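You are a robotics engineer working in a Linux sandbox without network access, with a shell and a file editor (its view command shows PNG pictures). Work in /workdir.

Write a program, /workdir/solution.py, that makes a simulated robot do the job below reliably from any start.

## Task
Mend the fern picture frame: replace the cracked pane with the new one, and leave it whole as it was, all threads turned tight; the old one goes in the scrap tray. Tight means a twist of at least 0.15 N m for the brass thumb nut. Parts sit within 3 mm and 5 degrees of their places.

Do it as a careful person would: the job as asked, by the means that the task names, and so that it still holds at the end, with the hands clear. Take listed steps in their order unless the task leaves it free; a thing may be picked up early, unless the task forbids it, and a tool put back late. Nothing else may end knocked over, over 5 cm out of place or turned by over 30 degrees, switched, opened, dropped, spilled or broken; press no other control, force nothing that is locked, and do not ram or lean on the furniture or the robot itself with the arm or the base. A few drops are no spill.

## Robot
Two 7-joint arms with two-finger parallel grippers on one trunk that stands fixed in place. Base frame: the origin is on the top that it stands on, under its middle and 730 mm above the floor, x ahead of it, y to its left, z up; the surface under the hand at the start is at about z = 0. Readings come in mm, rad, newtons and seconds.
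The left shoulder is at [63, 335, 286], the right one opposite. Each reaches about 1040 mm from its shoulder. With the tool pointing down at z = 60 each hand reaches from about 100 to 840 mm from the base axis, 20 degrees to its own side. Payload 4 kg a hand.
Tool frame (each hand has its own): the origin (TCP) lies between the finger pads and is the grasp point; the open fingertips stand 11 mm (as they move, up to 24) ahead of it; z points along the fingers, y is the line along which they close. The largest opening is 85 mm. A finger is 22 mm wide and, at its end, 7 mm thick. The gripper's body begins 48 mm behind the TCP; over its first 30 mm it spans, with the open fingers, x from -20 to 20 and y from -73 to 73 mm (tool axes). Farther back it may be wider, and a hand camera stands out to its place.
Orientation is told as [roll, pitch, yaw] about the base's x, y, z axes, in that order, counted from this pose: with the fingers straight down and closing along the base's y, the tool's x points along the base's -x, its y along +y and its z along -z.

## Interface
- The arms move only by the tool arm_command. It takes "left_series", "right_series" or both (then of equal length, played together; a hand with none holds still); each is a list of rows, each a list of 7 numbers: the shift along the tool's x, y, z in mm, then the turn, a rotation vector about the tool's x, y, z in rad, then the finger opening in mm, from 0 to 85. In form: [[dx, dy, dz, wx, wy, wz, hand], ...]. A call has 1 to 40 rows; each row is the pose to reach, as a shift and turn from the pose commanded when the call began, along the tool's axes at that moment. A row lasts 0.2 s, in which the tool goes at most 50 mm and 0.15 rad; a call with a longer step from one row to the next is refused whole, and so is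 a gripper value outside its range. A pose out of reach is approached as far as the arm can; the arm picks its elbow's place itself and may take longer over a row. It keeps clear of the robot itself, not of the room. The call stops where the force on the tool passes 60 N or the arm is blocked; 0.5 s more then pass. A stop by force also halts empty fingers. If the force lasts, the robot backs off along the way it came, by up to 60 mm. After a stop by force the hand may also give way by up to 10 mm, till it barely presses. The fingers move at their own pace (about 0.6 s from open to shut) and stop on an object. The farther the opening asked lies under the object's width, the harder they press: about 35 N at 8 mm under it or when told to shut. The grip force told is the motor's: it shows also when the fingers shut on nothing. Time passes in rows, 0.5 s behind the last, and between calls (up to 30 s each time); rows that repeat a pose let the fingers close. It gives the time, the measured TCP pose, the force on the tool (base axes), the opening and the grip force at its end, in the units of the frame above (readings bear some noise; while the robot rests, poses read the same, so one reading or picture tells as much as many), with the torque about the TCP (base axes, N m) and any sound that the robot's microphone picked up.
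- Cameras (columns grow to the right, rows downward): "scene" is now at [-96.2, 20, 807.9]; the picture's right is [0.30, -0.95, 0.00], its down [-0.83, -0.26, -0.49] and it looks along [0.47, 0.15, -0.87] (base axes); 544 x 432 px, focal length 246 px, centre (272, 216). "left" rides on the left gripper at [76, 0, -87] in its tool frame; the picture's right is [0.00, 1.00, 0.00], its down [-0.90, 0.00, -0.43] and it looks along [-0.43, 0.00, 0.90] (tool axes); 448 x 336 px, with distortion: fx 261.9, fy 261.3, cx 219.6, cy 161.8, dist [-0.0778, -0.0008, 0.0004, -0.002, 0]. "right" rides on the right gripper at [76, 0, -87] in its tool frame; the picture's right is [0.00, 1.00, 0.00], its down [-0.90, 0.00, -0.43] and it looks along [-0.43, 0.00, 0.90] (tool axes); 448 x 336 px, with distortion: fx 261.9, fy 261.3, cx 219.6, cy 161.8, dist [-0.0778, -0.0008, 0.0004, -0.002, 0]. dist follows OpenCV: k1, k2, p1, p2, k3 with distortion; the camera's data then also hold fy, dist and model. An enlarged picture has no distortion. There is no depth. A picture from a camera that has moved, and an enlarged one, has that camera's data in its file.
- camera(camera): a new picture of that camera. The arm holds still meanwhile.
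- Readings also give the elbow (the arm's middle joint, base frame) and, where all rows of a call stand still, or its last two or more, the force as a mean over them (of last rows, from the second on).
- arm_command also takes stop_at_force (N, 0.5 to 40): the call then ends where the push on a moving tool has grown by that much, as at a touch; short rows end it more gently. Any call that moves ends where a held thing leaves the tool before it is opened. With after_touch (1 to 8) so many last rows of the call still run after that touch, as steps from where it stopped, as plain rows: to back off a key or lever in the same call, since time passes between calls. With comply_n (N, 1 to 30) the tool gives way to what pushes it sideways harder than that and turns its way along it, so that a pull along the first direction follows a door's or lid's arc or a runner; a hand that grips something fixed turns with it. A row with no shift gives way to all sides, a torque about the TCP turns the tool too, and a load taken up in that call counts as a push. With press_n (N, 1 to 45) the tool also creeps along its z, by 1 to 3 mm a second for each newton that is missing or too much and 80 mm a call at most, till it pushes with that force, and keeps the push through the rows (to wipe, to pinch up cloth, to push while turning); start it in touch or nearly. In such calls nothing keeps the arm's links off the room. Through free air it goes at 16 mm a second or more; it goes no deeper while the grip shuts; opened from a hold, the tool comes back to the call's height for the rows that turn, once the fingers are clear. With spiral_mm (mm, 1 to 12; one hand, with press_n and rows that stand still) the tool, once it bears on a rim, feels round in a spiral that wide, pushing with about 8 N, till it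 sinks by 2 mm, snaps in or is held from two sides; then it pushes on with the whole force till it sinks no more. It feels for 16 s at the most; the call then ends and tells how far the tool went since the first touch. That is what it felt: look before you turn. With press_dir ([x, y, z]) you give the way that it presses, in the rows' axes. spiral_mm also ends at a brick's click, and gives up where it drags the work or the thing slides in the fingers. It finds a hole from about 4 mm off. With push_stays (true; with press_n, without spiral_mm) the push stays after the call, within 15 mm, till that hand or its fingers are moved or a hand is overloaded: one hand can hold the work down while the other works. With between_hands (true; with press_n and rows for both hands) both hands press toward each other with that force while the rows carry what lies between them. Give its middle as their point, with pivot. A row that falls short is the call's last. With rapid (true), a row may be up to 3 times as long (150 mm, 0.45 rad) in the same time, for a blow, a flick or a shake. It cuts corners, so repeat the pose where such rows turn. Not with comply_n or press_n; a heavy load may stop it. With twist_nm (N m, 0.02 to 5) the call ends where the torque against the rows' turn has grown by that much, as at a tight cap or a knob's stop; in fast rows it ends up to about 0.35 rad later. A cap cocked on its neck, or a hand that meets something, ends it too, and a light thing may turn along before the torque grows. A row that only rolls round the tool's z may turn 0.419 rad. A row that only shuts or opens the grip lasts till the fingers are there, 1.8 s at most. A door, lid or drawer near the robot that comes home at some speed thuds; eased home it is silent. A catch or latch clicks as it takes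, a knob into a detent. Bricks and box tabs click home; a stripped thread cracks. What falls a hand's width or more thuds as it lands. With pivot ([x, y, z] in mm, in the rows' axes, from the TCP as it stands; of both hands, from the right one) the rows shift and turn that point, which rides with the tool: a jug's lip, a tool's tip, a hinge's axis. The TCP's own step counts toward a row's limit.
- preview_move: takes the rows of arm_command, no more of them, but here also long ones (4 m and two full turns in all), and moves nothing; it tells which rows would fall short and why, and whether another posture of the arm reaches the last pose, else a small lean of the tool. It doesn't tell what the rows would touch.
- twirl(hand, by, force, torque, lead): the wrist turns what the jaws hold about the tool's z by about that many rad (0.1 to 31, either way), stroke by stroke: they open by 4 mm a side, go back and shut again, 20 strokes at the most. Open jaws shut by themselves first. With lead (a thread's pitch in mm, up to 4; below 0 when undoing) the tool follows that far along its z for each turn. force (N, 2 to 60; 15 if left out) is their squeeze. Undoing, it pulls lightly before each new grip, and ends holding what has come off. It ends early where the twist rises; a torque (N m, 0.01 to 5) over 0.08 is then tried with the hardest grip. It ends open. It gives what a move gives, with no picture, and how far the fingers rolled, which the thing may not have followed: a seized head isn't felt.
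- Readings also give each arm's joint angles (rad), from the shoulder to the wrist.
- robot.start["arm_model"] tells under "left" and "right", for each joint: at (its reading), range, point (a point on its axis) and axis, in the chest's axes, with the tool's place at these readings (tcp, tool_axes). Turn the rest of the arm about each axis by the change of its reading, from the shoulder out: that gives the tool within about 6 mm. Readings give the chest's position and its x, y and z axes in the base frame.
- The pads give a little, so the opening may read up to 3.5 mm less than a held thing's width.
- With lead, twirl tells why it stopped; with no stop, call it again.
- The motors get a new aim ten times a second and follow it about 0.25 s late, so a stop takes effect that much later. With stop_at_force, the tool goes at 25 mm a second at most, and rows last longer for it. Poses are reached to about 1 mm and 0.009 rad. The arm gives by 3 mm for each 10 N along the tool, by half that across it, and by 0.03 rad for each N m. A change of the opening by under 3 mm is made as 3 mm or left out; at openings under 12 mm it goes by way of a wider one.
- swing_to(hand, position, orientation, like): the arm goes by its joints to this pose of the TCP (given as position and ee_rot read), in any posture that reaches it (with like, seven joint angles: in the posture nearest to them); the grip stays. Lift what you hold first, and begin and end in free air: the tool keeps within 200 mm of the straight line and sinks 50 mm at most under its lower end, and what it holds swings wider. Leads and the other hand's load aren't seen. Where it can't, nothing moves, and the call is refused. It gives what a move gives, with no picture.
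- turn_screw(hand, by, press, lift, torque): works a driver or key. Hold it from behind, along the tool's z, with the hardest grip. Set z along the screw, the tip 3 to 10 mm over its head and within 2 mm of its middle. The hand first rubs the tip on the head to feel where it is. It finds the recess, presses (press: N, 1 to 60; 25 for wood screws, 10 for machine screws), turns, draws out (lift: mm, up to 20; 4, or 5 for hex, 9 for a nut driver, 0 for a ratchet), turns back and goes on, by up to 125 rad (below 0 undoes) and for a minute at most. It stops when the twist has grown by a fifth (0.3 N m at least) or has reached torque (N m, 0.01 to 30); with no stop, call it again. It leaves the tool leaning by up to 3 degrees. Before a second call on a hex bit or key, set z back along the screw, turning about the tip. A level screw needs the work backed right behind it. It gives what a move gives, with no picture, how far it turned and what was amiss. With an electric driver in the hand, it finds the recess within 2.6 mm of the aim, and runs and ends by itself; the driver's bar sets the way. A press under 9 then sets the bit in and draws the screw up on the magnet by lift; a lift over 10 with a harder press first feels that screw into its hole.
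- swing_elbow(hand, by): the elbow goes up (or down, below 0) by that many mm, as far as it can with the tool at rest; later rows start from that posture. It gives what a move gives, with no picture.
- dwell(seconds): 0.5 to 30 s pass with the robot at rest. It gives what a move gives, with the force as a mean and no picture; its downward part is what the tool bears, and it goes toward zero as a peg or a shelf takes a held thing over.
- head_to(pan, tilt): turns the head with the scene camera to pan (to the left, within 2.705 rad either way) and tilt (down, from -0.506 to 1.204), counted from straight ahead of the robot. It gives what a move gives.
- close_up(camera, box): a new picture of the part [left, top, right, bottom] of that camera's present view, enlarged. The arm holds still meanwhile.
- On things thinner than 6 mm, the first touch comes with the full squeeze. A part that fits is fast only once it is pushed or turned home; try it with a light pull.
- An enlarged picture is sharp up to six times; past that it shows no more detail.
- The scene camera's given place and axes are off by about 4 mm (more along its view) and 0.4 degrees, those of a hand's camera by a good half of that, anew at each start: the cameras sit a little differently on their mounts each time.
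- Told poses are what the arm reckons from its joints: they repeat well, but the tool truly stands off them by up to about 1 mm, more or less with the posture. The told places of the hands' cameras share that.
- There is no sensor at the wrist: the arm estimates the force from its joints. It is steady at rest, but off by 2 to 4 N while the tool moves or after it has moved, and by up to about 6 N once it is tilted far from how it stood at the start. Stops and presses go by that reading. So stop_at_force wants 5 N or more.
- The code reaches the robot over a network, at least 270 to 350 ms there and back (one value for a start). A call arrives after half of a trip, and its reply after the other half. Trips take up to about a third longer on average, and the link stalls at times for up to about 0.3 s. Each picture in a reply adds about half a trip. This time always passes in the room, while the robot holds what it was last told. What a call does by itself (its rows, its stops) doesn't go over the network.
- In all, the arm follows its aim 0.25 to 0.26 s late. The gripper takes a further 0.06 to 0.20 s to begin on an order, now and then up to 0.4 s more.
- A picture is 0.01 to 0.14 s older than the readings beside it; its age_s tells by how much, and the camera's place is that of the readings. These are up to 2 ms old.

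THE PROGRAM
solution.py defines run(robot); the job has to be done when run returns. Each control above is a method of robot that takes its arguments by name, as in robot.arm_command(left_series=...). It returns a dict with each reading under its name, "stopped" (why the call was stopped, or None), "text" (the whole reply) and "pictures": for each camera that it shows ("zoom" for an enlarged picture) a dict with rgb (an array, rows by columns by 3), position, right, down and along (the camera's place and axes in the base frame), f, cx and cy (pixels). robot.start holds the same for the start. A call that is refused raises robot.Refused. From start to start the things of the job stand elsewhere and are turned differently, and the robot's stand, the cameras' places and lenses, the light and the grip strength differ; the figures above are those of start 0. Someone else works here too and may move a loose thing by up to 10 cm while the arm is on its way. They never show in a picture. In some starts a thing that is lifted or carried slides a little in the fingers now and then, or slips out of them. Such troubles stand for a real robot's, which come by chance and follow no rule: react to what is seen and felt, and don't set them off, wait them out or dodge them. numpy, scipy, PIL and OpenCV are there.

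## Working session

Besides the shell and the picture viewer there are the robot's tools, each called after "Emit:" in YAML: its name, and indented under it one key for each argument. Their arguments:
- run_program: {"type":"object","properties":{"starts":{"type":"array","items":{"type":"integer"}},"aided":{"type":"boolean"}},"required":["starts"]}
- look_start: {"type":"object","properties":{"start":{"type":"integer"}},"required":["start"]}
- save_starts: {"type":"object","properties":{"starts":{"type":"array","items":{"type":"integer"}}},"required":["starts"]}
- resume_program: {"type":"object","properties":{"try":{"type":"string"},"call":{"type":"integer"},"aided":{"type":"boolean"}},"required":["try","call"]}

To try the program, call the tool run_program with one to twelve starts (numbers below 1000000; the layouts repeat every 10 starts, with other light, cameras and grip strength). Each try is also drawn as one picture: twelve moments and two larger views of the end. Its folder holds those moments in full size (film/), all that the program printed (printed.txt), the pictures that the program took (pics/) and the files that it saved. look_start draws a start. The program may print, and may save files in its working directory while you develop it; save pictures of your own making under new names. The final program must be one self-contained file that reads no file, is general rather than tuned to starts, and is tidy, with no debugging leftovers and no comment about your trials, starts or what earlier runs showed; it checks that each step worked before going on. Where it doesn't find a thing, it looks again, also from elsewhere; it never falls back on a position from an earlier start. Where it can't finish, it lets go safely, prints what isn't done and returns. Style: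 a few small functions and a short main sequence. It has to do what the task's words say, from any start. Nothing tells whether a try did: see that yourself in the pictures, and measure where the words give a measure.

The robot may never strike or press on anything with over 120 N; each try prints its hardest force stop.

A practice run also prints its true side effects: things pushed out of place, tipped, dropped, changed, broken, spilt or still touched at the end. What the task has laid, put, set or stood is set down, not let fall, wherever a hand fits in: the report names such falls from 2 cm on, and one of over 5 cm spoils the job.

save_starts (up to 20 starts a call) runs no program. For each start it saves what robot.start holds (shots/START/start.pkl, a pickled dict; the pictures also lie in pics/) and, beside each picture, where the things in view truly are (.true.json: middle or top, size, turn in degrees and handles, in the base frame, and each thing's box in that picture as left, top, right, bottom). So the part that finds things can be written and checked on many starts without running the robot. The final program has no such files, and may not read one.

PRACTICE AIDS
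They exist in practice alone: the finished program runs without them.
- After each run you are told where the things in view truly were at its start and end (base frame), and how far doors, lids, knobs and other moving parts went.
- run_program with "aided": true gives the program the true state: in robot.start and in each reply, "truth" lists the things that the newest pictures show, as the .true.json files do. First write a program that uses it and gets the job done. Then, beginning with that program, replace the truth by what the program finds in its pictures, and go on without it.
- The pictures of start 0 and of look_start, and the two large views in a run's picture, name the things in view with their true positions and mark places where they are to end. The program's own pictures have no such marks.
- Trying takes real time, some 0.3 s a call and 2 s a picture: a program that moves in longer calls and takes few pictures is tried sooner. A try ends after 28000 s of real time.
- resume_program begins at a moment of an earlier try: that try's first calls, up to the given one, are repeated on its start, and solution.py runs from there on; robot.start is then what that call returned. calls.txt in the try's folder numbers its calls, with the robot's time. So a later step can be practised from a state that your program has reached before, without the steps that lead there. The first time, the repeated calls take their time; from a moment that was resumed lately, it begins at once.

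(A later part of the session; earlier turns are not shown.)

```bash
cd /workdir && sed -n 278,298p runs/027_start9376/calls.txt; grep -n -A32 "^def carrying" solution.py; grep -n -A22 "^def grip_bar" solution.py; md5sum solution.py runs/027_start9376/solution.py
```

```text
278 846.1 s close_up
279 848.5 s arm_command
280 853.5 s arm_command
281 853.8 s close_up
282 855.3 s arm_command
283 857.2 s swing_elbow
284 861.9 s arm_command
285 867.0 s arm_command
286 867.4 s close_up
287 870.0 s arm_command
288 875.1 s arm_command
289 876.3 s arm_command
290 878.7 s arm_command
291 880.1 s arm_command
292 885.2 s arm_command
293 890.0 s arm_command
294 890.3 s close_up
295 895.4 s arm_command
296 900.5 s arm_command
297 900.8 s close_up
298 902.9 s arm_command
955:def carrying(bench, arm, name, grip):
956-    """If the thing slips out meanwhile, skip the rest and note where to look for it."""
957-    try:
958-        yield
959-    except Dropped:
960-        bench.things[name] = raised(on_mat(arm.pose @ inv(grip)), RIM_SEAT)
961-
962-
963-def held_pose(arm, watcher, edges, grip):
964-    """How well a held plate shows, and its pose. The holding hand's camera can tell only a clear sag."""
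965-    expected = arm.pose @ inv(grip)
966-    picture = watcher.look(carry(expected, corners(125, 100)))
967-    if watcher is not arm:
968-        return search(picture, edges, expected, 10, ANY_WAY)
969-    share, level = search(picture, edges, expected, 0, IN_PLANE)
970-    about_the_pads = 3 + np.abs(grip[:3, 1]).argmax()
971-    return best([(share + 0.08, level), search(picture, edges, expected, 10, (*LEVEL, about_the_pads))])
972-
973-
974-def lower_on_studs(arm, watcher, edges, grip, seat):
975-    """Line a held plate's holes up with the studs by sight and let it down. Tells the grip as seen, or None."""
976-    hover = raised(seat, 30)
977-    for tolerance in np.linspace(0.8, 2, 12):
978-        share, pose = held_pose(arm, watcher, edges, grip)
979-        if share < 0.55:
980-            break
981-        held, lined_up = inv(pose) @ arm.pose, hover @ inv(pose) @ arm.aim
982-        if (norm((carry(pose, STUDS) - carry(hover, STUDS)) * (1, 1, 0.3), axis=1).max() < tolerance
983-                and arm.rise(-17, stride=2, stop_at_force=10)
984-                and tilt_between(held_pose(arm, watcher, edges, grip)[1], seat) < 1.5
985-                and (arm.rise(-13, stride=2, stop_at_force=10) or (arm.pose - seat @ held)[2, 3] < 1.5)):
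986-            return held
987-        arm.move(lined_up, stride=3)
998:def grip_bar(bench, arm, name, grip):
999-    """Take hold of a bar, unless the thing lies elsewhere than this hold was chosen for."""
1000-    expected, pose = bench.things[name], find_bar(bench, arm, name, grip)
1001-    hold = raised(pose, LOOKS[name].z) @ grip
1002-    if apart(hold, expected @ grip) < 10 and arm.reach(hold, 44) and abs(arm.grip(18) - 28) < 3:
1003-        return True
1004-    arm.grip(44)
1005-    return False
1006-
1007-
1008-def misfit(pose, goal):
1009-    """How far the frame's corners are from where they would be at a goal."""
1010-    return norm(carry(pose, STUDS) - carry(goal, STUDS), axis=1).max()
1011-
1012-
1013-def slide_frame(bench, goal):
1014-    """Slide the whole frame over the mat. Wrist and pads give under the load, so the last bit goes by sight."""
1015-    if misfit(bench.things["frame"], goal) < 3:
1016-        return True
1017-    end = raised(goal, RIM_SEAT)
1018-    _, arm, grip = bar_grip(bench, raised(bench.things["frame"], RIM_SEAT), end)
1019-    if not grip_bar(bench, arm, "frame", grip):
1020-        return False
6bc975af6540c02d51c8943c0927a003  solution.py
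6bc975af6540c02d51c8943c0927a003  runs/027_start9376/solution.py
```

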